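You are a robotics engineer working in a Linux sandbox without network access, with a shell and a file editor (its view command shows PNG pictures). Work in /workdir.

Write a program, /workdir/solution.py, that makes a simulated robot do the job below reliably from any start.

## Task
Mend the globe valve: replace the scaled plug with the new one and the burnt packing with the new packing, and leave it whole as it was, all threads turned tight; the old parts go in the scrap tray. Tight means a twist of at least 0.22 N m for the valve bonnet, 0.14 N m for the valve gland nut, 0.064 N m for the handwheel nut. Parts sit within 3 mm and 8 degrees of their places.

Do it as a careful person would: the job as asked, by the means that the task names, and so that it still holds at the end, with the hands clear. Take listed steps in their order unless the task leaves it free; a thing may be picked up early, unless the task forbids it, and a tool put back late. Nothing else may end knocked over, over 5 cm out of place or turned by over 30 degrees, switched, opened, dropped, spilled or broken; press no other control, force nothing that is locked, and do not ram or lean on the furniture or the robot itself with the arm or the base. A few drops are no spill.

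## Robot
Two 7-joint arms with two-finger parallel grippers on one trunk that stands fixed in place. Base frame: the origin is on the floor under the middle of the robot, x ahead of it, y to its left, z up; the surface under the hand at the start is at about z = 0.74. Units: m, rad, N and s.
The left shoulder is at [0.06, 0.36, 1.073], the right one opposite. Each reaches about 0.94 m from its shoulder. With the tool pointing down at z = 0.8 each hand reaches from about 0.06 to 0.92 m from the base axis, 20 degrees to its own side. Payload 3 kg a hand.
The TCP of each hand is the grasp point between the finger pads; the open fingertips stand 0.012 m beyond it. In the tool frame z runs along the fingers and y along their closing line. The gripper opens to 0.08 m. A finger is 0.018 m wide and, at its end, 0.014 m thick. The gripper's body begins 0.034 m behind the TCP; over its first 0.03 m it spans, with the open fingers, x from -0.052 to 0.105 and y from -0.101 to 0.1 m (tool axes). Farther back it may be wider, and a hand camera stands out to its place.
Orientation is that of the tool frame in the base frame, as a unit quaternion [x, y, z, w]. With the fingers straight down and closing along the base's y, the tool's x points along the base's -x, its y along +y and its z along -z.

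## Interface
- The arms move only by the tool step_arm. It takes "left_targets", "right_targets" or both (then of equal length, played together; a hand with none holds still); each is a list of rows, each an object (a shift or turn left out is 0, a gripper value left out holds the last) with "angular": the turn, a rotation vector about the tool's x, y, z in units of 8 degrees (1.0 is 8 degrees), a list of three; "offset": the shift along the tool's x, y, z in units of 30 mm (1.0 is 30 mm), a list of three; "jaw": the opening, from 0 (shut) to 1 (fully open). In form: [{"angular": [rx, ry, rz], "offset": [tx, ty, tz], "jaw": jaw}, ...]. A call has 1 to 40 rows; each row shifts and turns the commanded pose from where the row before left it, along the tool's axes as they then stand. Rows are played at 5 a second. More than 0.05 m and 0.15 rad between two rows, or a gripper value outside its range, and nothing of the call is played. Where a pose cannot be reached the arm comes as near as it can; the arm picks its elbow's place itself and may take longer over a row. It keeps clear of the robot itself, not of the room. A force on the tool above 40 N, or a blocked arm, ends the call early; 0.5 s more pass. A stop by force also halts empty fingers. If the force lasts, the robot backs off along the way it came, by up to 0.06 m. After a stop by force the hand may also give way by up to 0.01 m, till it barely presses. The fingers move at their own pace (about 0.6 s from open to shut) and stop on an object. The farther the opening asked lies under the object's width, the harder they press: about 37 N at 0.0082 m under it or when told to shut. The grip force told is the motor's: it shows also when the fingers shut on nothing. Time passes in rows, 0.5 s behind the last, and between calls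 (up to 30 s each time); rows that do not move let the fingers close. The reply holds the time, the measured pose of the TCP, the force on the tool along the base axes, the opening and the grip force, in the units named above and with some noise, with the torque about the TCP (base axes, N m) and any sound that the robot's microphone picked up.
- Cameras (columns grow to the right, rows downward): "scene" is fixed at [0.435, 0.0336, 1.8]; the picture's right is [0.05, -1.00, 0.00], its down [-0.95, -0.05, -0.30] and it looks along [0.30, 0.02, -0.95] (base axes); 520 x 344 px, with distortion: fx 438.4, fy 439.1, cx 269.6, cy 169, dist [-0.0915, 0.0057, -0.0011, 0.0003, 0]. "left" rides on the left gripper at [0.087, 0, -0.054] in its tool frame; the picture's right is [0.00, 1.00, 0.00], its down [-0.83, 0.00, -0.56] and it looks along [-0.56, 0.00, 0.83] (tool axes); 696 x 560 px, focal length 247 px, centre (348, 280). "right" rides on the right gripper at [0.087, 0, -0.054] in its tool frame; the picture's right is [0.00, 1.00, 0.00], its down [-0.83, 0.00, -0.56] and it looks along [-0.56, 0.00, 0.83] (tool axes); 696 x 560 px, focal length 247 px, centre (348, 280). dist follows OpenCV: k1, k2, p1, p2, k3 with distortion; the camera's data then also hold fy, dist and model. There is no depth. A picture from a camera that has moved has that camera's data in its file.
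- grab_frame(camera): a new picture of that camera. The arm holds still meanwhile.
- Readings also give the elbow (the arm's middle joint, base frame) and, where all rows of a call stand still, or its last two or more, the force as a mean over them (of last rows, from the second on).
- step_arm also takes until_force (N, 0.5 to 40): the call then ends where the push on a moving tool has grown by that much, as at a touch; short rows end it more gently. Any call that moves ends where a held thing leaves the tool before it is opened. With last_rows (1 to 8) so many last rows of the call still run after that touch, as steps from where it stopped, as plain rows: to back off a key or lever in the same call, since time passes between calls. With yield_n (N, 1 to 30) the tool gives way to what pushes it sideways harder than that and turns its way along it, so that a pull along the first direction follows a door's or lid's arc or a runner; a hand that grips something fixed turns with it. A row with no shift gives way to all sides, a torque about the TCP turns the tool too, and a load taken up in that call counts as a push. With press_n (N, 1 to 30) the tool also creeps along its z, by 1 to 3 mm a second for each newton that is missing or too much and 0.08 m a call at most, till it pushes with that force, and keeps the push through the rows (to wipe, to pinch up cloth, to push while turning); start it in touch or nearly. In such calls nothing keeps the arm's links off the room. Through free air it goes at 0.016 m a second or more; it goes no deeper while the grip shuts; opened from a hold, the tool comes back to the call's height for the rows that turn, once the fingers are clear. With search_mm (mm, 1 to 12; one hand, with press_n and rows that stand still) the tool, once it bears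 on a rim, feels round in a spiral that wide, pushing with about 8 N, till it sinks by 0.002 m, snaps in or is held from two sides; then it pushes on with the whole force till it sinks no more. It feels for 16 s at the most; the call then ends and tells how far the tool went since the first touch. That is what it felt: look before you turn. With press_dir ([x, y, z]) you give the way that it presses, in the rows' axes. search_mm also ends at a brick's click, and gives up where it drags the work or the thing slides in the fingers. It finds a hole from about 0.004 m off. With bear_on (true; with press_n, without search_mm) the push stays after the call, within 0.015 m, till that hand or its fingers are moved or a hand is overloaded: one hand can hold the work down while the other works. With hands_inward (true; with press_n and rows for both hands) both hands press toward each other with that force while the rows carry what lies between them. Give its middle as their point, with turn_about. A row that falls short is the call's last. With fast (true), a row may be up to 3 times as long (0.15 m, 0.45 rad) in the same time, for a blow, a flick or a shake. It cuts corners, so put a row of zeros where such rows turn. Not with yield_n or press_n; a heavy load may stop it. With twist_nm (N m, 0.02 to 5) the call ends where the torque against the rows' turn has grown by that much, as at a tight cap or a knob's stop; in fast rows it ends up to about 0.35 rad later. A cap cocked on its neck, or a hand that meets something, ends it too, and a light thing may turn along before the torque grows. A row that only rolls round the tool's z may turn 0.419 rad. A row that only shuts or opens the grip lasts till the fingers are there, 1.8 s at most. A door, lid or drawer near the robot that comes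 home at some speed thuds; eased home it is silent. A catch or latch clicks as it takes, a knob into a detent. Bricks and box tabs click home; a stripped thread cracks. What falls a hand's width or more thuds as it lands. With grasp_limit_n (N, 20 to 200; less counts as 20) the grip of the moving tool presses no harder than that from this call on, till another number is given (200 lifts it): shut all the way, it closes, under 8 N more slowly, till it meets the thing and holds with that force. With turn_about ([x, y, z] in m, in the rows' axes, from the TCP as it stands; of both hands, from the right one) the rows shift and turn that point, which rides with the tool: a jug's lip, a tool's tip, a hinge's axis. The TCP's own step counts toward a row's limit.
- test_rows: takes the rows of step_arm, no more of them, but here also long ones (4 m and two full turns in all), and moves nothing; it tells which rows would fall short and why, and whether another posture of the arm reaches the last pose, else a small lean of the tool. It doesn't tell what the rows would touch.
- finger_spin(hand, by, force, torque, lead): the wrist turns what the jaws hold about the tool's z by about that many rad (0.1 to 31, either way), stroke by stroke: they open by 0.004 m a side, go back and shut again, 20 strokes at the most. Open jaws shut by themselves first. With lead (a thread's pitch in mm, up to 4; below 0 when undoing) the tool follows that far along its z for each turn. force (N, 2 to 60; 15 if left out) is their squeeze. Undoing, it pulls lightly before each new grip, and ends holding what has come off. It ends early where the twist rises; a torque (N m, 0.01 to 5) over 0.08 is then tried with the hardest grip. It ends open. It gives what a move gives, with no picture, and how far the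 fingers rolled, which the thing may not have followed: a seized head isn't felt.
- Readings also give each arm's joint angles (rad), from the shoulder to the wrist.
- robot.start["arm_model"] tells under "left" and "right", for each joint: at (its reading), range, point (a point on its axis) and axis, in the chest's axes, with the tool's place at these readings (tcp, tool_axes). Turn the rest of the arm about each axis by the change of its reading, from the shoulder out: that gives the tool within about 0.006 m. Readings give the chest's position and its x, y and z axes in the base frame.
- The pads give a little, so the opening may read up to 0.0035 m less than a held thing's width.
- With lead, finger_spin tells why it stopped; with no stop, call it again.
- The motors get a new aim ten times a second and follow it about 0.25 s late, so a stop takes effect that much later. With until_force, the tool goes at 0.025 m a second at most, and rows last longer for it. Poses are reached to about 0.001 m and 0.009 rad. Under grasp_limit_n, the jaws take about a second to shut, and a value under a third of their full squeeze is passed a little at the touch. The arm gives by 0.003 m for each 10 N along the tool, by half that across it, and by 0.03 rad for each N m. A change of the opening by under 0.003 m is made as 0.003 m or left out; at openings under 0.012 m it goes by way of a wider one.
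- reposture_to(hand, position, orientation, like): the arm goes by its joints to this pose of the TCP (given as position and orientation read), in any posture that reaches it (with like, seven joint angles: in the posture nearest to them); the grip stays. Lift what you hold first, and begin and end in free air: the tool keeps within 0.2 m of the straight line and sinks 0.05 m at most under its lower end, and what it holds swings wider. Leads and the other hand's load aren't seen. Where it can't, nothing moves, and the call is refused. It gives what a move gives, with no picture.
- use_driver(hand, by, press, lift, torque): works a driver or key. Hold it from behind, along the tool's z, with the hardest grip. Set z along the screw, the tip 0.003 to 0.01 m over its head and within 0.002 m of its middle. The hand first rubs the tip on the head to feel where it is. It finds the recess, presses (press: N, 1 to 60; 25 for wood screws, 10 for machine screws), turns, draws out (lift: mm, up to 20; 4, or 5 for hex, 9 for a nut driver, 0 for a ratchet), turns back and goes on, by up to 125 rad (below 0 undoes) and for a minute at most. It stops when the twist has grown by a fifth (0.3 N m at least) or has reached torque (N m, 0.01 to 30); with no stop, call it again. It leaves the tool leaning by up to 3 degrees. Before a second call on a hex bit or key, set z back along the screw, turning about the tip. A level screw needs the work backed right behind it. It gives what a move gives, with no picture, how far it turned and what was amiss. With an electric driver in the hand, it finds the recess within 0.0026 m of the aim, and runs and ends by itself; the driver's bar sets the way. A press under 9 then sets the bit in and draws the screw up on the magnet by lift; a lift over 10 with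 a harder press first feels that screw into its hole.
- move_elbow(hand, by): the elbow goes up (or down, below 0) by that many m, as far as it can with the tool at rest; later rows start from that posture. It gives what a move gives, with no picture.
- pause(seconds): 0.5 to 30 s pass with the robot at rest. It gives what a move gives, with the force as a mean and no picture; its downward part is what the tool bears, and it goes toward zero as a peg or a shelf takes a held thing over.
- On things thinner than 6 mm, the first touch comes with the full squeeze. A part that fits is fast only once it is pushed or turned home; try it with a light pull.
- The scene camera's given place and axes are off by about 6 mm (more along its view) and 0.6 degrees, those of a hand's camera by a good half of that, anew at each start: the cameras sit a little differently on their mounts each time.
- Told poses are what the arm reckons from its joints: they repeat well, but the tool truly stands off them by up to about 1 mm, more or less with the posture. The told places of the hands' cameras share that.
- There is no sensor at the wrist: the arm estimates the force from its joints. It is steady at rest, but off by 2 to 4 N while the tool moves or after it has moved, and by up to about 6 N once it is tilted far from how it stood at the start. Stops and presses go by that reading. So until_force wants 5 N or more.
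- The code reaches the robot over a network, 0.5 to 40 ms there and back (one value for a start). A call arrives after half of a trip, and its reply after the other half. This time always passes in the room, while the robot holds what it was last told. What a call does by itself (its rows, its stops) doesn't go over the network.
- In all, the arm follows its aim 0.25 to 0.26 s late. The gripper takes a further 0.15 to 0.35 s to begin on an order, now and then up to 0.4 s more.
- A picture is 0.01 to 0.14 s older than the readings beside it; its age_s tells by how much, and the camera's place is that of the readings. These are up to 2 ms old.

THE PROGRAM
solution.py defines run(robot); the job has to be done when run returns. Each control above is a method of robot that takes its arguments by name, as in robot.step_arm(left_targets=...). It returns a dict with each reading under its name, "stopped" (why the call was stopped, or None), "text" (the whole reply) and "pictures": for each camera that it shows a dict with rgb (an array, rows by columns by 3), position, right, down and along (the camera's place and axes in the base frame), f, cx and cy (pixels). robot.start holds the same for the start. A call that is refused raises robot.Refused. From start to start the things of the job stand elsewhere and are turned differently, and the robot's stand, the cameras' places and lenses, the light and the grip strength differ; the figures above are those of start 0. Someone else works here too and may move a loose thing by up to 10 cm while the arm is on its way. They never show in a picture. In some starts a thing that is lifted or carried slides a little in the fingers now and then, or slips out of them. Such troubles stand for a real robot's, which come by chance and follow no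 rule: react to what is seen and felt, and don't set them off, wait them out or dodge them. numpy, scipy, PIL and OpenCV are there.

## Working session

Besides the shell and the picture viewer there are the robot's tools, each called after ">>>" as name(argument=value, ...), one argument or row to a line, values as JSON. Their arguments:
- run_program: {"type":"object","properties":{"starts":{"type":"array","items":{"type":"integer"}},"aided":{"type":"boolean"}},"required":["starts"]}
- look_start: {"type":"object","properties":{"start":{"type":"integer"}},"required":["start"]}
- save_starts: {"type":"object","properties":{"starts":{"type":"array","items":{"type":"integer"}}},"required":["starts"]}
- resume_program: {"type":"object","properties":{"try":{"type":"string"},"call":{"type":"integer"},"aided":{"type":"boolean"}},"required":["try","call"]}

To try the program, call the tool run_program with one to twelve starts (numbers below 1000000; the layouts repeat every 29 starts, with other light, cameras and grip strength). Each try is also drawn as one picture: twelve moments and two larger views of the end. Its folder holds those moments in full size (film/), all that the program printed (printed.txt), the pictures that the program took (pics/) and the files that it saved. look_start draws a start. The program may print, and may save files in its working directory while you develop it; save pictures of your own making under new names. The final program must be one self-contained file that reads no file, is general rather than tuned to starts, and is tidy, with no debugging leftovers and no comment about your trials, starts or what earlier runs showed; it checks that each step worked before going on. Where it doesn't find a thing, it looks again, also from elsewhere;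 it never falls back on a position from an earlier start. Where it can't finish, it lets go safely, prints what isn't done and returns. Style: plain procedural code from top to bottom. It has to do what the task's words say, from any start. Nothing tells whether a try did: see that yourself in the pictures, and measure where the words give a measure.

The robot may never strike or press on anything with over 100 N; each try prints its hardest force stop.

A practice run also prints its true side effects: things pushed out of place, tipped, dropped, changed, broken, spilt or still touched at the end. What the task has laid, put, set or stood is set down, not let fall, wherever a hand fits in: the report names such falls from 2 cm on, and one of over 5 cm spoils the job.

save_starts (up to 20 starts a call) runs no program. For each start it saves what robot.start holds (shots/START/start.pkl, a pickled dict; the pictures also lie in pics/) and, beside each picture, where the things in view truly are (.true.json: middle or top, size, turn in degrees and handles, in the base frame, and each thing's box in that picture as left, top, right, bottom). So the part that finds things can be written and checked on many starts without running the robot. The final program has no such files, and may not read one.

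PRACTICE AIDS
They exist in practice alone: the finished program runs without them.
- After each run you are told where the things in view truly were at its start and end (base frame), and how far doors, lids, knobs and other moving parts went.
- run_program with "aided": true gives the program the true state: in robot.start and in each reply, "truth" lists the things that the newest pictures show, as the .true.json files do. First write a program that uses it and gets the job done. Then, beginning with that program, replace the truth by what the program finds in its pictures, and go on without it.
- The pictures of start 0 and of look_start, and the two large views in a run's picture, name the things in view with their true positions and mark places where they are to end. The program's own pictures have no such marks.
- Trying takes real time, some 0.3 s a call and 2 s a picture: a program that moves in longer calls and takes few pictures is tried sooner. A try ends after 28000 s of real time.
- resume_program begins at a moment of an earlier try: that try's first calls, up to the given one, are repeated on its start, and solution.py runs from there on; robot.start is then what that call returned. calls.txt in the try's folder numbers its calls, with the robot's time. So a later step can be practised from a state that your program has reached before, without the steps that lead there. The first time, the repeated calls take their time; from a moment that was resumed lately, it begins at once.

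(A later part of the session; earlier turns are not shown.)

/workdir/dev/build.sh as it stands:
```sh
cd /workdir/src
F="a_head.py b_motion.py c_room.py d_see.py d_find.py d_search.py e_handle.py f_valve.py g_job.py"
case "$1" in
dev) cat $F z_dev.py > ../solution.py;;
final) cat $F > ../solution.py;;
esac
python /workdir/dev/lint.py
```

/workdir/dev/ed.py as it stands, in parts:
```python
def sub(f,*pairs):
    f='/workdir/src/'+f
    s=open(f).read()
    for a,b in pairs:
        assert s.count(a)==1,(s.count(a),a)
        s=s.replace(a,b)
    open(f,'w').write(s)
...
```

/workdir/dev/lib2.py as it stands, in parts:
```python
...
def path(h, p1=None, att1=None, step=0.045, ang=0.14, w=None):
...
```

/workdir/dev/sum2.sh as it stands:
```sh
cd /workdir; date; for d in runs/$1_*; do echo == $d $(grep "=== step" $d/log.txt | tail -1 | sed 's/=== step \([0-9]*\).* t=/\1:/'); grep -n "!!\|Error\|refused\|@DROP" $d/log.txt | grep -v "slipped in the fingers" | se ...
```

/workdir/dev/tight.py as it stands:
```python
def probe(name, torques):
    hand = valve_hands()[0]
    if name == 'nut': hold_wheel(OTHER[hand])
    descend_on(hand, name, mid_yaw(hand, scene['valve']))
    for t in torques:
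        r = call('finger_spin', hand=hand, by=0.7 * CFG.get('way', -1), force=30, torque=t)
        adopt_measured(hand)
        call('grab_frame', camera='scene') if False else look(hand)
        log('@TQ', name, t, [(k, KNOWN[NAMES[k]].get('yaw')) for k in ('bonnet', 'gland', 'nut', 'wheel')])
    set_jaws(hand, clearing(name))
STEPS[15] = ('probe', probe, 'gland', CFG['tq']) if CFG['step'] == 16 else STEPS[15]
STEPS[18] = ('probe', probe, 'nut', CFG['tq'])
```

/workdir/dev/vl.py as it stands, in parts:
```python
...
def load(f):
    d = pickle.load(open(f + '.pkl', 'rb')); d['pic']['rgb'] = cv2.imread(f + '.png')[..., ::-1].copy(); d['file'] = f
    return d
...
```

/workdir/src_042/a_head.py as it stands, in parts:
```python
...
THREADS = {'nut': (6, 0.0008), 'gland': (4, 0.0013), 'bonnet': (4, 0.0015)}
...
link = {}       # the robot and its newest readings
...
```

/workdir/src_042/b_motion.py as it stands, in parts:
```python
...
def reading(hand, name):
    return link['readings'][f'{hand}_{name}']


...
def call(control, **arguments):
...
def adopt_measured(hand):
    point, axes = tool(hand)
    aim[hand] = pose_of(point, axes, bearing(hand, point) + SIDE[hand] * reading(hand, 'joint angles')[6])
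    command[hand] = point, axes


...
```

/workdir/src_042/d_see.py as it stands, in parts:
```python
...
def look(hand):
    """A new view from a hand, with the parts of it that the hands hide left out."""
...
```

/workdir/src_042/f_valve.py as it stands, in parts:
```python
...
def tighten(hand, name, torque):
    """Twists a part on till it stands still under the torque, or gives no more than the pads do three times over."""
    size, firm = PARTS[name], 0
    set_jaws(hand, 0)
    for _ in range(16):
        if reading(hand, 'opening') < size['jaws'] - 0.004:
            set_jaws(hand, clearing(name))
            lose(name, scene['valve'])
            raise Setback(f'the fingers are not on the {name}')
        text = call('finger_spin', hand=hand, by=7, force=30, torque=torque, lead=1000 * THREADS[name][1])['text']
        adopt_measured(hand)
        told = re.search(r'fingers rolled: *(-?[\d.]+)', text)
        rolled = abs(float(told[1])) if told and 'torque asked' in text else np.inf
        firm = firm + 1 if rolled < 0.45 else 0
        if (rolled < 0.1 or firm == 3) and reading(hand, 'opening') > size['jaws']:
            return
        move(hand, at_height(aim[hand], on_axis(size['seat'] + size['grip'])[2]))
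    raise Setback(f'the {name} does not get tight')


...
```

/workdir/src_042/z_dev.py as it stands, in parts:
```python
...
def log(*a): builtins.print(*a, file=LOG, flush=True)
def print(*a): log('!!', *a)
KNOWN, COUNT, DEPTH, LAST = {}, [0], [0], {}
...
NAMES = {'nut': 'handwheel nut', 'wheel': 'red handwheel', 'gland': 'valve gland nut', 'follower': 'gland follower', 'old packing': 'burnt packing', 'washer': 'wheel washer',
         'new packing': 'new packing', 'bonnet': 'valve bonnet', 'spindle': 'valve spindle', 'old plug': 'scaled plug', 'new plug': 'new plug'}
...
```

>>> resume_program(
  try="042_start71",
  call=501,
  aided=true,
)

```text
start 71: the program ran to its end; ended at 877 s after 36 calls; force stops 0; side effects: none; picture: runs/044_start71/film.png
truly, at the start (base frame, m): new plug middle [0.72, 0.233, 0.774], turned -163.0 degrees; new packing middle [0.586, 0.223, 0.754], turned 32.0 degrees; red handwheel middle [0.635, -0.02, 0.9], turned -90.0 degrees; wheel washer middle [0.635, -0.02, 0.907], turned -90.0 degrees; valve bonnet middle [0.635, -0.02, 0.836], turned -90.0 degrees; valve gland nut middle [0.635, -0.02, 0.868], turned -90.0 degrees; handwheel nut middle [0.635, -0.02, 0.916], turned -90.0 degrees; globe scrap top [0.618, -0.271, 0.744], turned -80.0 degrees; scrap tray middle [0.618, -0.271, 0.751], turned -80.0 degrees; valve spares board middle [0.634, 0.237, 0.75], turned -85.0 degrees
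truly, at the end (base frame, m): valve spindle middle [0.634, -0.018, 0.87], turned -83.0 degrees; red handwheel middle [0.506, 0.04, 0.745], turned -90.0 degrees; wheel washer middle [0.505, -0.12, 0.742], turned -84.0 degrees; valve bonnet middle [0.634, -0.019, 0.836], turned -7.0 degrees; valve gland nut middle [0.634, -0.019, 0.868], turned 139.0 degrees; handwheel nut middle [0.505, -0.04, 0.746], turned -7.0 degrees; scaled plug middle [0.623, -0.291, 0.769], turned -113.0 degrees; burnt packing middle [0.615, -0.253, 0.749], turned -87.0 degrees; globe scrap top [0.618, -0.271, 0.744], turned -80.0 degrees; yellow duster middle [0.418, -0.745, 0.759], its own corners [[0.521, -0.825, 0.756], [0.454, -0.727, 0.743], [0.415, -0.589, 0.741], [0.335, -0.834, 0.741]], 35% lying open
```

```bash
cd /workdir && d=$(ls -dt runs/* | head -1); echo $d; grep "@TQ\||" $d/log.txt | cut -c1-170 | grep -v "strokes\|torque asked"; echo '{"resume":"042_start71","step":19,"last":19,"extra":"tight.py","way":-1,"tq":[0.04,0.064,0.08,0.1,0.12]}' > dev/cfg.json
```

```text
runs/044_start71
      | fingers rolled: 0.017
@TQ gland 0.14 [('bonnet', -7.0), ('gland', 139.0), ('nut', -7.0), ('wheel', -90.0)]
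      | fingers rolled: 0.017
@TQ gland 0.22 [('bonnet', -7.0), ('gland', 139.0), ('nut', -7.0), ('wheel', -90.0)]
      | fingers rolled: 0.017
@TQ gland 0.26 [('bonnet', -7.0), ('gland', 139.0), ('nut', -7.0), ('wheel', -90.0)]
      | fingers rolled: 0.436
@TQ gland 0.3 [('bonnet', -7.0), ('gland', 139.0), ('nut', -7.0), ('wheel', -90.0)]
      | fingers rolled: 0.471
@TQ gland 0.33 [('bonnet', -7.0), ('gland', 139.0), ('nut', -7.0), ('wheel', -90.0)]
      | fingers rolled: 0.698
@TQ gland 0.38 [('bonnet', -7.0), ('gland', 139.0), ('nut', -7.0), ('wheel', -90.0)]
      | fingers rolled: 0.698
@TQ gland 0.44 [('bonnet', -7.0), ('gland', 139.0), ('nut', -7.0), ('wheel', -90.0)]
      | fingers rolled: 0.698
@TQ gland 0.5 [('bonnet', -7.0), ('gland', 139.0), ('nut', -7.0), ('wheel', -90.0)]
```

>>> resume_program(
  try="042_start71",
  call=623,
  aided=true,
)

```text
start 71: the program ran to its end; ended at 1064 s after 48 calls; force stops 0; side effects: none; picture: runs/045_start71/film.png
truly, at the start (base frame, m): new plug middle [0.72, 0.233, 0.774], turned -163.0 degrees; new packing middle [0.586, 0.223, 0.754], turned 32.0 degrees; red handwheel middle [0.635, -0.02, 0.9], turned -90.0 degrees; wheel washer middle [0.635, -0.02, 0.907], turned -90.0 degrees; valve bonnet middle [0.635, -0.02, 0.836], turned -90.0 degrees; valve gland nut middle [0.635, -0.02, 0.868], turned -90.0 degrees; handwheel nut middle [0.635, -0.02, 0.916], turned -90.0 degrees; globe scrap top [0.618, -0.271, 0.744], turned -80.0 degrees; scrap tray middle [0.618, -0.271, 0.751], turned -80.0 degrees; valve spares board middle [0.634, 0.237, 0.75], turned -85.0 degrees
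truly, at the end (base frame, m): valve spindle middle [0.634, -0.018, 0.87], turned -78.0 degrees; red handwheel middle [0.634, -0.018, 0.9], turned -82.0 degrees; wheel washer middle [0.634, -0.018, 0.907], turned -63.0 degrees; valve bonnet middle [0.634, -0.019, 0.836], turned -7.0 degrees; valve gland nut middle [0.634, -0.019, 0.868], turned 139.0 degrees; handwheel nut middle [0.634, -0.018, 0.916], turned -101.0 degrees; scaled plug middle [0.623, -0.291, 0.769], turned -113.0 degrees; burnt packing middle [0.615, -0.253, 0.749], turned -87.0 degrees; globe scrap top [0.618, -0.271, 0.744], turned -80.0 degrees; yellow duster middle [0.418, -0.745, 0.759], its own corners [[0.521, -0.825, 0.756], [0.454, -0.727, 0.743], [0.415, -0.589, 0.741], [0.335, -0.834, 0.741]], 35% lying open
```

```bash
cd /workdir && d=$(ls -dt runs/* | head -1); echo $d; grep "@TQ\||" $d/log.txt | cut -c1-170 | grep -v "strokes\|torque asked"; echo '{}' > dev/cfg.json
```

```text
runs/045_start71
      | fingers rolled: -0.175
@TQ nut 0.04 [('bonnet', -7.0), ('gland', 139.0), ('nut', -179.0), ('wheel', -82.0)]
      | fingers rolled: -0.035
@TQ nut 0.064 [('bonnet', -7.0), ('gland', 139.0), ('nut', -169.0), ('wheel', -82.0)]
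      | fingers rolled: -0.698
@TQ nut 0.08 [('bonnet', -7.0), ('gland', 139.0), ('nut', -129.0), ('wheel', -82.0)]
      | fingers rolled: -0.314
@TQ nut 0.1 [('bonnet', -7.0), ('gland', 139.0), ('nut', -108.0), ('wheel', -82.0)]
      | fingers rolled: -0.035
@TQ nut 0.12 [('bonnet', -7.0), ('gland', 139.0), ('nut', -101.0), ('wheel', -82.0)]
```

```bash
cd /workdir && grep "@TQ\||\|fing " runs/045_start71/log.txt | cut -c1-210; awk '/=== step 18/,/=== step 19/' runs/042_start71/log.txt | tail -32 | cut -c1-190; python - <<'EOF'
import glob,pickle
out=[]
for d in sorted(glob.glob('/workdir/runs/0[34]*_*')):
    m=0
    for f in sorted(glob.glob(d+'/p0*.pkl'))[20:32]:
        s=pickle.load(open(f,'rb'))['state']
        m=max(m,s['left_finger_force'],s['right_finger_force'])
    out.append(round(m))
print(sorted(out))
EOF
```

```text
 #643 [1001] r fing n=0 {'by': -0.7, 'force': 30, 'torque': 0.04} p=[ 0.635  -0.0188  0.9231] yaw=76 t=0 d=[-0.1 -0.3 -0.4] F=[3.3, 1.4, 1.5] Mz=0.15 w=0.0262 q3=0.2 q7=-1.0
      | fingers rolled: -0.175
      | strokes: 2
      | stopped: the twist at the wrist rose to the torque asked for
@TQ nut 0.04 [('bonnet', -7.0), ('gland', 139.0), ('nut', -179.0), ('wheel', -82.0)]
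 #646 [1014] r fing n=0 {'by': -0.7, 'force': 30, 'torque': 0.064} p=[ 0.635 -0.019  0.923] yaw=91 t=0 d=[ 0.  -0.2 -0.1] F=[1.6, 1.2, -1.2] Mz=0.08 w=0.0262 q3=0.3 q7=-1.1
      | fingers rolled: -0.035
      | strokes: 2
      | stopped: the twist at the wrist rose to the torque asked for
@TQ nut 0.064 [('bonnet', -7.0), ('gland', 139.0), ('nut', -169.0), ('wheel', -82.0)]
 #649 [1022] r fing n=0 {'by': -0.7, 'force': 30, 'torque': 0.08} p=[ 0.6351 -0.0189  0.923 ] yaw=101 t=0 d=[0.1 0.1 0. ] F=[1.5, 0.6, -0.4] Mz=0.06 w=0.0262 q3=0.4 q7=-1.7
      | fingers rolled: -0.698
      | strokes: 1
@TQ nut 0.08 [('bonnet', -7.0), ('gland', 139.0), ('nut', -129.0), ('wheel', -82.0)]
 #652 [1036] r fing n=0 {'by': -0.7, 'force': 30, 'torque': 0.1} p=[ 0.6346 -0.0183  0.9232] yaw=141 t=0 d=[-0.5  0.6  0.2] F=[1.8, 2.2, 0.1] Mz=-0.08 w=0.0262 q3=0.5 q7=-2.1
      | fingers rolled: -0.314
      | strokes: 2
      | stopped: the twist at the wrist rose to the torque asked for
@TQ nut 0.1 [('bonnet', -7.0), ('gland', 139.0), ('nut', -108.0), ('wheel', -82.0)]
 #655 [1049] r fing n=0 {'by': -0.7, 'force': 30, 'torque': 0.12} p=[ 0.6343 -0.0186  0.9237] yaw=162 t=1 d=[-0.3 -0.3  0.5] F=[1.7, -1.6, 2.9] Mz=0.1 w=0.0262 q3=0.5 q7=-2.2
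      | fingers rolled: -0.035
      | strokes: 2
      | stopped: the twist at the wrist rose to the torque asked for
@TQ nut 0.12 [('bonnet', -7.0), ('gland', 139.0), ('nut', -101.0), ('wheel', -82.0)]
  #600 [913] r step n=14  p=[ 0.6344 -0.0183  0.925 ] yaw=208 t=0 d=[-0.1  0.3  0.7] F=[1.4, 1.9, 4.5] Mz=0.02 w=0.016 q3=0.6 q7=-2.9
  #601 [916] r step n=12  p=[ 0.6345 -0.0183  0.9247] yaw=-58 t=0 d=[0.  0.3 1. ] F=[-1.0, 2.2, 3.0] Mz=0.16 w=0.016 q3=-0.2 q7=1.5
  #602 [920] r step n=14  p=[ 0.6341 -0.0183  0.9245] yaw=208 t=0 d=[-0.4  0.3  0.8] F=[3.5, 1.1, 3.7] Mz=0.13 w=0.016 q3=0.6 q7=-2.9
  #603 [923] r step n=11  p=[ 0.6341 -0.0185  0.9241] yaw=-41 t=0 d=[-0.4  0.1  1. ] F=[-1.6, 1.5, 0.3] Mz=0.06 w=0.016 q3=-0.1 q7=1.2
  #604 [925] r step n=6  p=[ 0.6336 -0.0167  0.9225] yaw=75 t=0 d=[-0.9  1.9 -0.6] F=[0.8, 4.7, 0.4] Mz=-0.06 w=0.028 q3=0.2 q7=-0.7
> tighten right nut 0.13 t=925
  #605 [926] r step n=1  p=[ 0.6344 -0.0186  0.9231] yaw=75 t=0 d=[-0.1  0.  -0. ] F=[3.6, 1.8, 2.0] Mz=0.02 w=0.016 q3=0.2 q7=-0.7
  #606 [938] r fing n=0 {'by': 7, 'force': 30, 'torque': 0.13, 'lead': 0.8} p=[ 0.6345 -0.0185  0.9236] yaw=75 t=0 d=[0.  0.1 0.5] F=[1.8, 1.1, 0.9] Mz=0.16 w=0.0262 q3=0.1 q7=-0.1
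       | fingers rolled: 0.384
       | strokes: 2
       | stopped: the twist at the wrist rose to the torque asked for
  #607 [939] r step n=1  p=[ 0.6346 -0.0183  0.9235] yaw=40 t=1 d=[0.1 0.2 0. ] F=[1.5, 0.9, 1.7] Mz=0.19 w=0.0262 q3=0.1 q7=-0.1
  #608 [952] r fing n=0 {'by': 7, 'force': 30, 'torque': 0.13, 'lead': 0.8} p=[ 0.6342 -0.0188  0.9247] yaw=40 t=1 d=[-0.3 -0.3  1.2] F=[0.3, -1.1, 0.7] Mz=0.01 w=0.0262 q3=0.1 q7=0.0
       | fingers rolled: 0.035
       | strokes: 2
       | stopped: the twist at the wrist rose to the torque asked for
> release_wheel t=952
  #609 [952] r step n=1  p=[ 0.6342 -0.0192  0.9691] yaw=30 t=1 d=[ 0.  -0.4 -0.9] F=[3.9, 0.5, 0.7] Mz=0.21 w=0.0262 q3=0.1 q7=0.0
  #610 [953] r step n=1  p=[ 0.6345 -0.0185  1.0299] yaw=30 t=1 d=[ 0.3  0.3 -0.1] F=[0.0, -0.8, -0.4] Mz=0.04 w=0.0262 q3=0.1 q7=0.0
  #612 [956] r step n=10  p=[ 0.3894 -0.51    1.1044] yaw=0 t=0 d=[-0.4  0.1  1.5] F=[1.9, 2.5, -1.3] Mz=0.09 w=0.0262 q3=-0.4 q7=-0.2
  #613 [957] l step n=1  p=[ 0.6341 -0.0168  0.8994] yaw=-80 t=84 d=[-0.2 -1.4  1.4] F=[5.8, 2.9, -1.2] Mz=-0.7 w=0.0798 q3=-0.0 q7=-2.6
  #614 [958] l step n=2  p=[0.6215 0.0527 0.9293] yaw=-80 t=84 d=[-0.7 -0.8  1.3] F=[6.3, -0.7, -0.4] Mz=-0.7 w=0.0798 q3=-0.1 q7=-2.6
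  #615 [958] l step n=1  p=[0.6221 0.053  0.971 ] yaw=-80 t=84 d=[-0.1 -0.5  1. ] F=[5.1, 1.3, -2.9] Mz=-0.63 w=0.0798 q3=-0.1 q7=-2.5
  #616 [959] l step n=1  p=[0.6228 0.0534 1.0308] yaw=-80 t=84 d=[ 0.6 -0.1  0.8] F=[4.6, 2.5, -1.3] Mz=-0.62 w=0.0798 q3=-0.1 q7=-2.4
  #618 [962] l step n=9  p=[0.3906 0.51   1.1024] yaw=0 t=0 d=[ 0.8  0.1 -0.5] F=[2.5, -0.2, 1.8] Mz=-0.09 w=0.0798 q3=-0.1 q7=-0.4
> seen_on_valve nut t=962
  #620 [965] r step n=10  p=[ 0.635  -0.0191  0.9694] yaw=31 t=0 d=[ 0.5 -0.5 -0.6] F=[1.4, 0.3, 0.1] Mz=-0.03 w=0.08 q3=0.1 q7=0.0
  #621 [966] r step n=1  p=[ 0.635  -0.0185  0.9446] yaw=31 t=0 d=[ 0.5  0.1 -0.9] F=[3.0, 1.7, -0.6] Mz=0.0 w=0.08 q3=0.1 q7=0.0
  #623 pic right
@V 0.71 [ 0.6345 -0.0186] [0.5 0.4]
@H nut 0.5 None 0.5
=== step 19 have both old parts in the tray call=623 t=967
[0, 0, 0, 0, 0, 0, 0, 0, 0, 0, 0, 32, 32, 32, 32, 32, 33, 34, 34, 34, 34, 34, 35, 35, 35, 36, 36, 36, 36, 36, 36, 37, 37, 37, 37, 37, 37, 37, 37, 37, 37, 38, 38, 38, 38, 38, 38, 38, 39, 39, 39, 39, 39, 40, 40, 40, 40, 40, 40, 40, 40, 40, 41, 41, 41, 41, 41, 41, 41, 41, 42, 42, 42, 42, 42, 42, 42, 42, 42, 42, 42, 43, 43, 43, 43, 43, 44, 44, 44, 44, 44, 44, 44, 44, 44, 44, 44, 45, 45]
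```

```bash
cd /workdir && sed -i "s/('bonnet', 'gland', 'nut', 'wheel')/('spindle', 'gland', 'nut', 'wheel', 'washer')/" dev/tight.py && echo '{"resume":"042_start71","step":19,"last":19,"extra":"tight.py","way":1,"tq":[0.04,0.064,0.08,0.1,0.13,0.16,0.2,0.25]}' > dev/cfg.json
```

```text
(no output)
```

>>> resume_program(
  try="042_start71",
  call=623,
  aided=true,
)

```text
start 71: the program ran to its end; ended at 1100 s after 54 calls; force stops 0; side effects: none; picture: runs/046_start71/film.png
truly, at the start (base frame, m): new plug middle [0.72, 0.233, 0.774], turned -163.0 degrees; new packing middle [0.586, 0.223, 0.754], turned 32.0 degrees; red handwheel middle [0.635, -0.02, 0.9], turned -90.0 degrees; wheel washer middle [0.635, -0.02, 0.907], turned -90.0 degrees; valve bonnet middle [0.635, -0.02, 0.836], turned -90.0 degrees; valve gland nut middle [0.635, -0.02, 0.868], turned -90.0 degrees; handwheel nut middle [0.635, -0.02, 0.916], turned -90.0 degrees; globe scrap top [0.618, -0.271, 0.744], turned -80.0 degrees; scrap tray middle [0.618, -0.271, 0.751], turned -80.0 degrees; valve spares board middle [0.634, 0.237, 0.75], turned -85.0 degrees
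truly, at the end (base frame, m): valve spindle middle [0.634, -0.019, 0.87], turned -86.0 degrees; red handwheel middle [0.634, -0.019, 0.9], turned -82.0 degrees; wheel washer middle [0.634, -0.019, 0.907], turned -61.0 degrees; valve bonnet middle [0.634, -0.019, 0.836], turned -7.0 degrees; valve gland nut middle [0.634, -0.019, 0.868], turned 139.0 degrees; handwheel nut middle [0.634, -0.019, 0.916], turned 167.0 degrees; scaled plug middle [0.623, -0.291, 0.769], turned -113.0 degrees; burnt packing middle [0.615, -0.253, 0.749], turned -87.0 degrees; globe scrap top [0.618, -0.271, 0.744], turned -80.0 degrees; yellow duster middle [0.418, -0.745, 0.759], its own corners [[0.521, -0.825, 0.756], [0.454, -0.727, 0.743], [0.415, -0.589, 0.741], [0.335, -0.834, 0.741]], 35% lying open
```

```bash
cd /workdir && d=$(ls -dt runs/* | head -1); echo $d; grep "@TQ\||\|fing " $d/log.txt | sed 's/p=.*yaw/yaw/; s/d=.*Mz/Mz/' | cut -c1-150; echo '{}' > dev/cfg.json
```

```text
runs/046_start71
 #643 [1002] r fing n=0 {'by': 0.7, 'force': 30, 'torque': 0.04} yaw=76 t=0 Mz=0.05 w=0.0262 q3=0.2 q7=-0.7
      | fingers rolled: 0.035
      | strokes: 2
      | stopped: the twist at the wrist rose to the torque asked for
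@TQ nut 0.04 [('spindle', -88.0), ('gland', 139.0), ('nut', 165.0), ('wheel', -82.0), ('washer', -63.0)]
 #646 [1015] r fing n=0 {'by': 0.7, 'force': 30, 'torque': 0.064} yaw=74 t=0 Mz=0.08 w=0.0262 q3=0.2 q7=-0.7
      | fingers rolled: 0.017
      | strokes: 2
      | stopped: the twist at the wrist rose to the torque asked for
@TQ nut 0.064 [('spindle', -89.0), ('gland', 139.0), ('nut', 164.0), ('wheel', -82.0), ('washer', -63.0)]
 #649 [1028] r fing n=0 {'by': 0.7, 'force': 30, 'torque': 0.08} yaw=73 t=1 Mz=0.1 w=0.0262 q3=0.2 q7=-0.6
      | fingers rolled: 0.0
      | strokes: 2
      | stopped: the twist at the wrist rose to the torque asked for
@TQ nut 0.08 [('spindle', -89.0), ('gland', 139.0), ('nut', 164.0), ('wheel', -82.0), ('washer', -63.0)]
 #652 [1041] r fing n=0 {'by': 0.7, 'force': 30, 'torque': 0.1} yaw=72 t=1 Mz=0.14 w=0.0262 q3=0.2 q7=-0.6
      | fingers rolled: 0.017
      | strokes: 2
      | stopped: the twist at the wrist rose to the torque asked for
@TQ nut 0.1 [('spindle', -89.0), ('gland', 139.0), ('nut', 164.0), ('wheel', -82.0), ('washer', -61.0)]
 #655 [1054] r fing n=0 {'by': 0.7, 'force': 30, 'torque': 0.13} yaw=71 t=1 Mz=0.09 w=0.0262 q3=0.2 q7=-0.6
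      | fingers rolled: 0.017
      | strokes: 2
      | stopped: the twist at the wrist rose to the torque asked for
@TQ nut 0.13 [('spindle', -89.0), ('gland', 139.0), ('nut', 164.0), ('wheel', -82.0), ('washer', -61.0)]
 #658 [1067] r fing n=0 {'by': 0.7, 'force': 30, 'torque': 0.16} yaw=71 t=1 Mz=0.11 w=0.0262 q3=0.2 q7=-0.6
      | fingers rolled: 0.017
      | strokes: 2
      | stopped: the twist at the wrist rose to the torque asked for
@TQ nut 0.16 [('spindle', -89.0), ('gland', 139.0), ('nut', 164.0), ('wheel', -82.0), ('washer', -61.0)]
 #661 [1080] r fing n=0 {'by': 0.7, 'force': 30, 'torque': 0.2} yaw=71 t=1 Mz=0.16 w=0.0262 q3=0.2 q7=-0.6
      | fingers rolled: 0.017
      | strokes: 2
      | stopped: the twist at the wrist rose to the torque asked for
@TQ nut 0.2 [('spindle', -89.0), ('gland', 139.0), ('nut', 164.0), ('wheel', -82.0), ('washer', -61.0)]
 #664 [1088] r fing n=0 {'by': 0.7, 'force': 30, 'torque': 0.25} yaw=70 t=1 Mz=0.09 w=0.0262 q3=0.1 q7=0.1
      | fingers rolled: 0.698
      | strokes: 1
@TQ nut 0.25 [('spindle', -87.0), ('gland', 139.0), ('nut', 167.0), ('wheel', -82.0), ('washer', -61.0)]
```

```bash
cd /workdir && cat > /tmp/e3.py <<'EOF'
import sys; sys.path.insert(0,'/workdir/dev')
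from ed import *
sub('f_valve.py',
("""    for _ in range(16):
        if reading(hand, 'opening') < size['jaws'] - 0.004:""","""    for asked in [torque] * 10 + [0.8 * torque] * 6:    # weak fingers slip a little under the full torque
        if reading(hand, 'opening') < size['jaws'] - 0.004:"""),
("force=30, torque=torque, lead","force=30, torque=asked, lead"))
EOF
python /tmp/e3.py; cat > dev/tight2.py <<'EOF'
_tighten = tighten
def tighten(hand, name, torque):
    _tighten(hand, name, torque)
    def angles():
        look(hand)
        return np.array([KNOWN[NAMES[k]].get('yaw') for k in (('bonnet', 'gland') if name == 'gland' else ('spindle', 'nut'))])
    a = angles()
    call('finger_spin', hand=hand, by=2.5, force=30, torque=torque * 1.9, lead=1000 * THREADS[name][1]); adopt_measured(hand)
    log('@TQ', name, angles() - a, link['readings']['time'])
EOF
echo '{"extra":"tight2.py"}' > dev/cfg.json; sh dev/build.sh dev
```

```text
unused {'time', 'os'}
lines 1864 long []
```

>>> run_program(
  starts=[81,82,83,84,85,86,87,88,90,91,93,94],
  aided=true,
)

```text
start 81: the program ran to its end; ended at 1020 s after 652 calls; force stops 0; side effects: none; picture: runs/047_start81/film.png
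truly, at the start (base frame, m): new plug middle [0.733, 0.137, 0.765], turned -2.0 degrees; new packing middle [0.789, 0.139, 0.745], turned 153.0 degrees; red handwheel middle [0.685, 0.03, 0.9], turned -90.0 degrees; wheel washer middle [0.685, 0.03, 0.907], turned -90.0 degrees; valve bonnet middle [0.685, 0.03, 0.836], turned -90.0 degrees; valve gland nut middle [0.685, 0.03, 0.868], turned -90.0 degrees; handwheel nut middle [0.685, 0.03, 0.916], turned -90.0 degrees; globe scrap top [0.667, -0.183, 0.744], turned -112.0 degrees; valve spares board middle [0.665, 0.27, 0.75], turned -95.0 degrees; scrap tray middle [0.667, -0.183, 0.751], turned -112.0 degrees; globe valve body middle [0.685, 0.03, 0.781], turned -90.0 degrees
truly, at the end (base frame, m): valve spindle middle [0.685, 0.031, 0.87], turned -102.0 degrees; red handwheel middle [0.684, 0.031, 0.9], turned -102.0 degrees; wheel washer middle [0.684, 0.031, 0.907], turned -88.0 degrees; valve bonnet middle [0.685, 0.031, 0.836], turned -7.0 degrees; valve gland nut middle [0.685, 0.031, 0.868], turned 143.0 degrees; handwheel nut middle [0.685, 0.031, 0.916], turned 161.0 degrees; scaled plug middle [0.661, -0.203, 0.769], turned -107.0 degrees; burnt packing middle [0.674, -0.165, 0.749], turned 6.0 degrees; globe scrap top [0.667, -0.183, 0.744], turned -112.0 degrees; yellow duster middle [0.468, -0.695, 0.759], its own corners [[0.572, -0.774, 0.756], [0.505, -0.677, 0.743], [0.465, -0.539, 0.741], [0.385, -0.783, 0.741]], 35% lying open

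start 82: the program ran to its end; ended at 1036 s after 665 calls; force stops 0; side effects: none; picture: runs/047_start82/film.png
truly, at the start (base frame, m): new plug middle [0.823, 0.229, 0.753], turned 172.0 degrees; new packing middle [0.572, 0.085, 0.745], turned -3.0 degrees; red handwheel middle [0.735, 0.03, 0.9], turned -90.0 degrees; wheel washer middle [0.735, 0.03, 0.907], turned -90.0 degrees; valve bonnet middle [0.735, 0.03, 0.836], turned -90.0 degrees; valve gland nut middle [0.735, 0.03, 0.868], turned -90.0 degrees; handwheel nut middle [0.735, 0.03, 0.916], turned -90.0 degrees; globe scrap top [0.719, -0.182, 0.744], turned -129.0 degrees; scrap tray middle [0.719, -0.182, 0.751], turned -129.0 degrees
truly, at the end (base frame, m): valve spindle middle [0.733, 0.03, 0.87], turned -90.0 degrees; red handwheel middle [0.734, 0.031, 0.9], turned -90.0 degrees; wheel washer middle [0.734, 0.03, 0.907], turned -85.0 degrees; valve bonnet middle [0.734, 0.03, 0.836], turned -48.0 degrees; valve gland nut middle [0.734, 0.03, 0.868], turned 134.0 degrees; handwheel nut middle [0.733, 0.03, 0.916], turned 161.0 degrees; scaled plug middle [0.706, -0.199, 0.769], turned -105.0 degrees; burnt packing middle [0.731, -0.168, 0.749], turned -50.0 degrees; globe scrap top [0.719, -0.182, 0.744], turned -129.0 degrees; yellow duster middle [0.518, -0.695, 0.759], its own corners [[0.621, -0.775, 0.756], [0.554, -0.677, 0.743], [0.515, -0.539, 0.741], [0.435, -0.784, 0.741]], 35% lying open

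start 83: the program ran to its end; ended at 1075 s after 690 calls; force stops 1, the hardest at 40 N; side effects: none; picture: runs/047_start83/film.png
truly, at the start (base frame, m): new plug middle [0.603, 0.104, 0.753], turned -12.0 degrees; new packing middle [0.695, 0.105, 0.754], turned 59.0 degrees; red handwheel middle [0.635, -0.07, 0.9], turned -90.0 degrees; wheel washer middle [0.635, -0.07, 0.907], turned -90.0 degrees; valve bonnet middle [0.635, -0.07, 0.836], turned -90.0 degrees; valve gland nut middle [0.635, -0.07, 0.868], turned -90.0 degrees; handwheel nut middle [0.635, -0.07, 0.916], turned -90.0 degrees; globe scrap top [0.648, -0.302, 0.744], turned -70.0 degrees; valve spares board middle [0.631, 0.196, 0.75], turned -108.0 degrees; scrap tray middle [0.648, -0.302, 0.751], turned -70.0 degrees
truly, at the end (base frame, m): valve spindle middle [0.634, -0.07, 0.87], turned -87.0 degrees; red handwheel middle [0.634, -0.069, 0.9], turned -87.0 degrees; wheel washer middle [0.634, -0.069, 0.907], turned -96.0 degrees; valve bonnet middle [0.634, -0.069, 0.836], turned -68.0 degrees; valve gland nut middle [0.634, -0.069, 0.868], turned 41.0 degrees; handwheel nut middle [0.634, -0.07, 0.916], turned 161.0 degrees; scaled plug middle [0.653, -0.322, 0.769], turned -113.0 degrees; burnt packing middle [0.641, -0.283, 0.749], turned -82.0 degrees; globe scrap top [0.648, -0.302, 0.744], turned -70.0 degrees; yellow duster middle [0.418, -0.795, 0.759], its own corners [[0.521, -0.875, 0.756], [0.454, -0.777, 0.743], [0.415, -0.639, 0.741], [0.335, -0.884, 0.741]], 35% lying open

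start 84: the program ran to its end; ended at 1085 s after 692 calls; force stops 0; side effects: none; picture: runs/047_start84/film.png
truly, at the start (base frame, m): new plug middle [0.763, 0.191, 0.765], turned -47.0 degrees; new packing middle [0.546, -0.04, 0.745], turned -50.0 degrees; red handwheel middle [0.635, -0.07, 0.9], turned -90.0 degrees; wheel washer middle [0.635, -0.07, 0.907], turned -90.0 degrees; valve bonnet middle [0.635, -0.07, 0.836], turned -90.0 degrees; valve gland nut middle [0.635, -0.07, 0.868], turned -90.0 degrees; handwheel nut middle [0.635, -0.07, 0.916], turned -90.0 degrees; globe scrap top [0.602, -0.317, 0.744], turned -108.0 degrees; valve spares board middle [0.622, 0.166, 0.75], turned -99.0 degrees; scrap tray middle [0.602, -0.317, 0.751], turned -108.0 degrees
truly, at the end (base frame, m): valve spindle middle [0.63, -0.071, 0.87], turned -86.0 degrees; red handwheel middle [0.63, -0.071, 0.9], turned -87.0 degrees; wheel washer middle [0.63, -0.071, 0.907], turned -98.0 degrees; valve bonnet middle [0.631, -0.071, 0.836], turned -6.0 degrees; valve gland nut middle [0.631, -0.071, 0.868], turned -42.0 degrees; handwheel nut middle [0.63, -0.071, 0.916], turned 159.0 degrees; scaled plug middle [0.595, -0.336, 0.769], turned -114.0 degrees; burnt packing middle [0.605, -0.299, 0.749], turned 20.0 degrees; globe scrap top [0.602, -0.317, 0.744], turned -108.0 degrees; yellow duster middle [0.418, -0.795, 0.759], its own corners [[0.521, -0.875, 0.756], [0.454, -0.777, 0.743], [0.415, -0.639, 0.741], [0.335, -0.884, 0.741]], 35% lying open

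start 85: the program ran to its end; ended at 1065 s after 681 calls; force stops 0; side effects: none; picture: runs/047_start85/film.png
truly, at the start (base frame, m): new plug middle [0.642, 0.288, 0.774], turned -142.0 degrees; new packing middle [0.741, 0.401, 0.754], turned 47.0 degrees; valve spindle middle [0.685, 0.03, 0.87], turned -90.0 degrees; red handwheel middle [0.685, 0.03, 0.9], turned -90.0 degrees; wheel washer middle [0.685, 0.03, 0.907], turned -90.0 degrees; valve bonnet middle [0.685, 0.03, 0.836], turned -90.0 degrees; valve gland nut middle [0.685, 0.03, 0.868], turned -90.0 degrees; handwheel nut middle [0.685, 0.03, 0.916], turned -90.0 degrees; globe scrap top [0.689, -0.211, 0.744], turned -93.0 degrees; valve spares board middle [0.688, 0.304, 0.75], turned -60.0 degrees; globe valve body middle [0.685, 0.03, 0.781], turned -90.0 degrees; scrap tray middle [0.689, -0.211, 0.751], turned -93.0 degrees
truly, at the end (base frame, m): valve spindle middle [0.683, 0.03, 0.87], turned -88.0 degrees; red handwheel middle [0.684, 0.03, 0.9], turned -88.0 degrees; wheel washer middle [0.684, 0.03, 0.907], turned -87.0 degrees; valve bonnet middle [0.684, 0.03, 0.836], turned -6.0 degrees; valve gland nut middle [0.684, 0.03, 0.868], turned 87.0 degrees; handwheel nut middle [0.683, 0.03, 0.916], turned 165.0 degrees; scaled plug middle [0.687, -0.231, 0.769], turned -110.0 degrees; burnt packing middle [0.688, -0.19, 0.749], turned 13.0 degrees; globe scrap top [0.689, -0.211, 0.744], turned -93.0 degrees; yellow duster middle [0.468, -0.695, 0.759], its own corners [[0.571, -0.775, 0.756], [0.504, -0.677, 0.743], [0.465, -0.539, 0.741], [0.385, -0.784, 0.741]], 35% lying open

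start 86: the program ran to its end; ended at 1191 s after 665 calls; force stops 0; side effects: none; picture: runs/047_start86/film.png
truly, at the start (base frame, m): new plug middle [0.702, 0.151, 0.774], turned 86.0 degrees; new packing middle [0.79, 0.329, 0.745], turned 147.0 degrees; red handwheel middle [0.635, -0.02, 0.9], turned -90.0 degrees; wheel washer middle [0.635, -0.02, 0.907], turned -90.0 degrees; valve bonnet middle [0.635, -0.02, 0.836], turned -90.0 degrees; valve gland nut middle [0.635, -0.02, 0.868], turned -90.0 degrees; handwheel nut middle [0.635, -0.02, 0.916], turned -90.0 degrees; globe scrap top [0.658, -0.271, 0.744], turned -111.0 degrees; valve spares board middle [0.637, 0.225, 0.75], turned -90.0 degrees; globe valve body middle [0.635, -0.02, 0.781], turned -90.0 degrees
truly, at the end (base frame, m): valve spindle middle [0.632, -0.02, 0.87], turned -94.0 degrees; red handwheel middle [0.632, -0.02, 0.9], turned -92.0 degrees; wheel washer middle [0.632, -0.02, 0.907], turned -88.0 degrees; valve bonnet middle [0.632, -0.02, 0.836], turned 5.0 degrees; valve gland nut middle [0.632, -0.02, 0.868], turned 140.0 degrees; handwheel nut middle [0.632, -0.02, 0.916], turned 160.0 degrees; scaled plug middle [0.649, -0.29, 0.769], turned -113.0 degrees; burnt packing middle [0.662, -0.252, 0.749], turned 14.0 degrees; globe scrap top [0.658, -0.271, 0.744], turned -111.0 degrees; yellow duster middle [0.418, -0.745, 0.759], its own corners [[0.522, -0.824, 0.756], [0.455, -0.727, 0.743], [0.415, -0.589, 0.741], [0.335, -0.833, 0.741]], 35% lying open

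start 87: the program ran to its end; ended at 1080 s after 698 calls; force stops 0; side effects: none; picture: runs/047_start87/film.png
truly, at the start (base frame, m): new plug middle [0.866, 0.223, 0.765], turned -129.0 degrees; new packing middle [0.867, 0.365, 0.745], turned -106.0 degrees; red handwheel middle [0.735, 0.03, 0.9], turned -90.0 degrees; wheel washer middle [0.735, 0.03, 0.907], turned -90.0 degrees; valve bonnet middle [0.735, 0.03, 0.836], turned -90.0 degrees; valve gland nut middle [0.735, 0.03, 0.868], turned -90.0 degrees; handwheel nut middle [0.735, 0.03, 0.916], turned -90.0 degrees; globe scrap top [0.708, -0.192, 0.744], turned -68.0 degrees; valve spares board middle [0.724, 0.303, 0.75], turned -81.0 degrees; scrap tray middle [0.708, -0.192, 0.751], turned -68.0 degrees
truly, at the end (base frame, m): valve spindle middle [0.734, 0.03, 0.87], turned -80.0 degrees; red handwheel middle [0.734, 0.03, 0.9], turned -79.0 degrees; wheel washer middle [0.734, 0.03, 0.907], turned -36.0 degrees; valve bonnet middle [0.734, 0.03, 0.836], turned -20.0 degrees; valve gland nut middle [0.734, 0.03, 0.868], turned 116.0 degrees; handwheel nut middle [0.734, 0.03, 0.916], turned 171.0 degrees; scaled plug middle [0.716, -0.211, 0.769], turned -112.0 degrees; burnt packing middle [0.703, -0.174, 0.749], turned -104.0 degrees; globe scrap top [0.709, -0.192, 0.744], turned -68.0 degrees; yellow duster middle [0.518, -0.695, 0.759], its own corners [[0.621, -0.775, 0.756], [0.554, -0.677, 0.743], [0.515, -0.539, 0.741], [0.435, -0.784, 0.741]], 35% lying open

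start 88: the program ran to its end; ended at 1032 s after 653 calls; force stops 0; side effects: none; picture: runs/047_start88/film.png
truly, at the start (base frame, m): new plug middle [0.574, 0.22, 0.774], turned 75.0 degrees; new packing middle [0.648, 0.367, 0.745], turned 31.0 degrees; red handwheel middle [0.635, -0.02, 0.9], turned -90.0 degrees; wheel washer middle [0.635, -0.02, 0.907], turned -90.0 degrees; valve bonnet middle [0.635, -0.02, 0.836], turned -90.0 degrees; valve gland nut middle [0.635, -0.02, 0.868], turned -90.0 degrees; handwheel nut middle [0.635, -0.02, 0.916], turned -90.0 degrees; globe scrap top [0.661, -0.273, 0.744], turned -114.0 degrees; valve spares board middle [0.623, 0.217, 0.75], turned -85.0 degrees; scrap tray middle [0.661, -0.273, 0.751], turned -114.0 degrees; globe valve body middle [0.635, -0.02, 0.781], turned -90.0 degrees
truly, at the end (base frame, m): valve spindle middle [0.635, -0.019, 0.87], turned -88.0 degrees; red handwheel middle [0.635, -0.019, 0.9], turned -90.0 degrees; wheel washer middle [0.635, -0.019, 0.907], turned -96.0 degrees; valve bonnet middle [0.635, -0.019, 0.836], turned -5.0 degrees; valve gland nut middle [0.635, -0.019, 0.868], turned 85.0 degrees; handwheel nut middle [0.635, -0.019, 0.916], turned 159.0 degrees; scaled plug middle [0.652, -0.292, 0.769], turned -115.0 degrees; burnt packing middle [0.67, -0.256, 0.749], turned 2.0 degrees; globe scrap top [0.661, -0.273, 0.744], turned -114.0 degrees; yellow duster middle [0.418, -0.745, 0.759], its own corners [[0.521, -0.825, 0.756], [0.454, -0.727, 0.743], [0.415, -0.589, 0.741], [0.335, -0.834, 0.741]], 35% lying open

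start 90: the program ran to its end; ended at 1156 s after 731 calls; force stops 0; side effects: none; picture: runs/047_start90/film.png
truly, at the start (base frame, m): new plug middle [0.679, 0.36, 0.774], turned 156.0 degrees; new packing middle [0.908, 0.369, 0.745], turned 25.0 degrees; red handwheel middle [0.735, 0.08, 0.9], turned -90.0 degrees; wheel washer middle [0.735, 0.08, 0.907], turned -90.0 degrees; valve bonnet middle [0.735, 0.08, 0.836], turned -90.0 degrees; valve gland nut middle [0.735, 0.08, 0.868], turned -90.0 degrees; handwheel nut middle [0.735, 0.08, 0.916], turned -90.0 degrees; globe scrap top [0.745, -0.167, 0.744], turned -54.0 degrees
truly, at the end (base frame, m): valve spindle middle [0.733, 0.081, 0.87], turned -90.0 degrees; red handwheel middle [0.733, 0.081, 0.9], turned -90.0 degrees; wheel washer middle [0.734, 0.081, 0.907], turned -93.0 degrees; valve bonnet middle [0.733, 0.081, 0.836], turned 78.0 degrees; valve gland nut middle [0.733, 0.081, 0.868], turned 80.0 degrees; handwheel nut middle [0.733, 0.081, 0.916], turned 151.0 degrees; scaled plug middle [0.759, -0.183, 0.769], turned -55.0 degrees; burnt packing middle [0.736, -0.15, 0.749], turned -10.0 degrees; globe scrap top [0.745, -0.167, 0.744], turned -54.0 degrees; yellow duster middle [0.518, -0.645, 0.759], its own corners [[0.622, -0.724, 0.756], [0.555, -0.627, 0.743], [0.515, -0.489, 0.741], [0.435, -0.733, 0.741]], 35% lying open

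start 91: the program ran to its end; ended at 1009 s after 643 calls; force stops 0; side effects: none; picture: runs/047_start91/film.png
truly, at the start (base frame, m): new plug middle [0.821, 0.319, 0.765], turned 92.0 degrees; new packing middle [0.576, 0.137, 0.745], turned 3.0 degrees; red handwheel middle [0.685, 0.03, 0.9], turned -90.0 degrees; wheel washer middle [0.685, 0.03, 0.907], turned -90.0 degrees; valve bonnet middle [0.685, 0.03, 0.836], turned -90.0 degrees; valve gland nut middle [0.685, 0.03, 0.868], turned -90.0 degrees; handwheel nut middle [0.685, 0.03, 0.916], turned -90.0 degrees; globe scrap top [0.716, -0.219, 0.744], turned -74.0 degrees
truly, at the end (base frame, m): valve spindle middle [0.685, 0.03, 0.87], turned -88.0 degrees; red handwheel middle [0.685, 0.03, 0.9], turned -88.0 degrees; wheel washer middle [0.685, 0.03, 0.907], turned -82.0 degrees; valve bonnet middle [0.685, 0.03, 0.836], turned -4.0 degrees; valve gland nut middle [0.685, 0.03, 0.868], turned 142.0 degrees; handwheel nut middle [0.685, 0.03, 0.916], turned 161.0 degrees; scaled plug middle [0.72, -0.239, 0.769], turned -112.0 degrees; burnt packing middle [0.713, -0.2, 0.749], turned -92.0 degrees; globe scrap top [0.716, -0.219, 0.744], turned -74.0 degrees; yellow duster middle [0.468, -0.695, 0.759], its own corners [[0.571, -0.775, 0.756], [0.504, -0.677, 0.743], [0.465, -0.539, 0.741], [0.385, -0.784, 0.741]], 35% lying open

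start 93: the program ran to its end; ended at 1029 s after 653 calls; force stops 0; side effects: none; picture: runs/047_start93/film.png
truly, at the start (base frame, m): new plug middle [0.68, 0.357, 0.774], turned 134.0 degrees; new packing middle [0.791, 0.272, 0.745], turned -124.0 degrees; valve spindle middle [0.635, 0.03, 0.87], turned -90.0 degrees; red handwheel middle [0.635, 0.03, 0.9], turned -90.0 degrees; wheel washer middle [0.635, 0.03, 0.907], turned -90.0 degrees; valve bonnet middle [0.635, 0.03, 0.836], turned -90.0 degrees; valve gland nut middle [0.635, 0.03, 0.868], turned -90.0 degrees; handwheel nut middle [0.635, 0.03, 0.916], turned -90.0 degrees; globe scrap top [0.668, -0.178, 0.744], turned -69.0 degrees; scrap tray middle [0.668, -0.178, 0.751], turned -69.0 degrees; globe valve body middle [0.635, 0.03, 0.781], turned -90.0 degrees
truly, at the end (base frame, m): valve spindle middle [0.634, 0.031, 0.87], turned -89.0 degrees; red handwheel middle [0.635, 0.031, 0.9], turned -89.0 degrees; wheel washer middle [0.635, 0.031, 0.907], turned -82.0 degrees; valve bonnet middle [0.635, 0.031, 0.836], turned 1.0 degrees; valve gland nut middle [0.635, 0.031, 0.868], turned 90.0 degrees; handwheel nut middle [0.634, 0.031, 0.916], turned 173.0 degrees; scaled plug middle [0.674, -0.198, 0.769], turned -111.0 degrees; burnt packing middle [0.66, -0.159, 0.749], turned -83.0 degrees; globe scrap top [0.668, -0.178, 0.744], turned -69.0 degrees; yellow duster middle [0.418, -0.695, 0.759], its own corners [[0.522, -0.774, 0.756], [0.455, -0.677, 0.743], [0.415, -0.539, 0.741], [0.335, -0.783, 0.741]], 35% lying open

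start 94: the program ran to its end; ended at 998 s after 634 calls; force stops 0; side effects: none; picture: runs/047_start94/film.png
truly, at the start (base frame, m): new plug middle [0.574, 0.202, 0.774], turned -107.0 degrees; new packing middle [0.755, 0.268, 0.745], turned 64.0 degrees; red handwheel middle [0.635, -0.02, 0.9], turned -90.0 degrees; wheel washer middle [0.635, -0.02, 0.907], turned -90.0 degrees; valve bonnet middle [0.635, -0.02, 0.836], turned -90.0 degrees; valve gland nut middle [0.635, -0.02, 0.868], turned -90.0 degrees; handwheel nut middle [0.635, -0.02, 0.916], turned -90.0 degrees; globe scrap top [0.608, -0.223, 0.744], turned -89.0 degrees; valve spares board middle [0.613, 0.218, 0.75], turned -92.0 degrees; scrap tray middle [0.608, -0.223, 0.751], turned -89.0 degrees; globe valve body middle [0.635, -0.02, 0.781], turned -90.0 degrees
truly, at the end (base frame, m): valve spindle middle [0.635, -0.02, 0.87], turned -87.0 degrees; red handwheel middle [0.635, -0.02, 0.9], turned -87.0 degrees; wheel washer middle [0.635, -0.02, 0.907], turned -95.0 degrees; valve bonnet middle [0.635, -0.02, 0.836], turned 1.0 degrees; valve gland nut middle [0.635, -0.02, 0.868], turned 139.0 degrees; handwheel nut middle [0.635, -0.02, 0.916], turned -60.0 degrees; scaled plug middle [0.608, -0.242, 0.769], turned -94.0 degrees; burnt packing middle [0.608, -0.203, 0.749], turned 32.0 degrees; globe scrap top [0.608, -0.223, 0.744], turned -89.0 degrees; yellow duster middle [0.418, -0.745, 0.759], its own corners [[0.521, -0.825, 0.756], [0.454, -0.727, 0.743], [0.415, -0.589, 0.741], [0.335, -0.834, 0.741]], 35% lying open
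```

```bash
cd /workdir && sh dev/sum2.sh 047; for d in runs/047_*; do echo $d $(grep -c "!!.*slipped" $d/log.txt) $(grep "@TQ" $d/log.txt | cut -c4-26) "|" $(grep "fingers rolled" $d/log.txt | awk '{printf "%s ", $NF}'); done
```

```text
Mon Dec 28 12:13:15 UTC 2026
== runs/047_start81 19:1013
726:!! The valve is mended. | 
== runs/047_start82 19:1029
743:!! The valve is mended. | 
== runs/047_start83 19:1071
417: the right arm did not get through: stopped in row 1 (right hand): the | 780:!! The valve is mended. | 
== runs/047_start84 19:1081
779:!! The valve is mended. | 
== runs/047_start85 19:1060
595: the fingers shut to 0.0 mm, which is not the wheel. | 766:!! The valve is mended. | 
== runs/047_start86 19:1187
764:!! The valve is mended. | 
== runs/047_start87 19:1074
784:!! The valve is mended. | 
== runs/047_start88 19:1029
750:!! The valve is mended. | 
== runs/047_start90 19:1152
813:!! The valve is mended. | 
== runs/047_start91 19:1005
723:!! The valve is mended. | 
== runs/047_start93 19:1025
732:!! The valve is mended. | 
== runs/047_start94 19:993
712:!! The valve is mended. | 
runs/047_start81 0 gland [0. 0.] 770.2 nut [0. 0.] 996.2 | 0.82 0.017 2.496 1.239 0.209 0.017 0.681
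runs/047_start82 0 gland [-1. 0.] 792.4 nut [ 0. -1.] 1009.4 | 0.82 0.017 2.496 1.606 0.0 0.698
runs/047_start83 1 gland [0. 0.] 842.7 nut [1. 1.] 1054.1 | 1.85 0.017 2.496 1.1 0.035 0.75
runs/047_start84 2 gland [0. 0.] 853.1 nut [2. 1.] 1066.2 | 2.234 0.017 2.496 0.925 0.0 0.157
runs/047_start85 0 gland [0. 0.] 783.9 nut [1. 1.] 1043.8 | 0.646 0.035 2.496 1.745 0.017 0.768
runs/047_start86 0 gland [0. 0.] 971.5 nut [0. 1.] 1173.1 | 6.999 0.681 0.506 0.506 1.03 5.201 0.384 0.873 0.471 0.82 0.017 2.496 0.035 1.344
runs/047_start87 1 gland [0. 0.] 844.2 nut [2. 2.] 1056.8 | 0.646 0.035 2.496 0.768 0.035 0.14
runs/047_start88 1 gland [-1. 0.] 777.5 nut [5. 4.] 1013.8 | 0.646 0.035 2.496 0.332 0.332 0.017 2.496
runs/047_start90 0 gland [-1. 0.] 915.0 nut [3. 4.] 1129.8 | 0.646 0.035 2.496 1.658 0.035 0.576
runs/047_start91 0 gland [0. 0.] 762.4 nut [-1. 0.] 988.7 | 0.82 0.035 2.496 1.414 0.349 0.017 0.855
runs/047_start93 0 gland [0. 0.] 796.3 nut [0. 0.] 1007.9 | 0.82 0.262 0.035 2.496 1.082 0.017 0.768
runs/047_start94 0 gland [0. 0.] 765.2 nut [-1. -1.] 977.1 | 0.646 0.017 2.496 1.03 0.017 0.524
```

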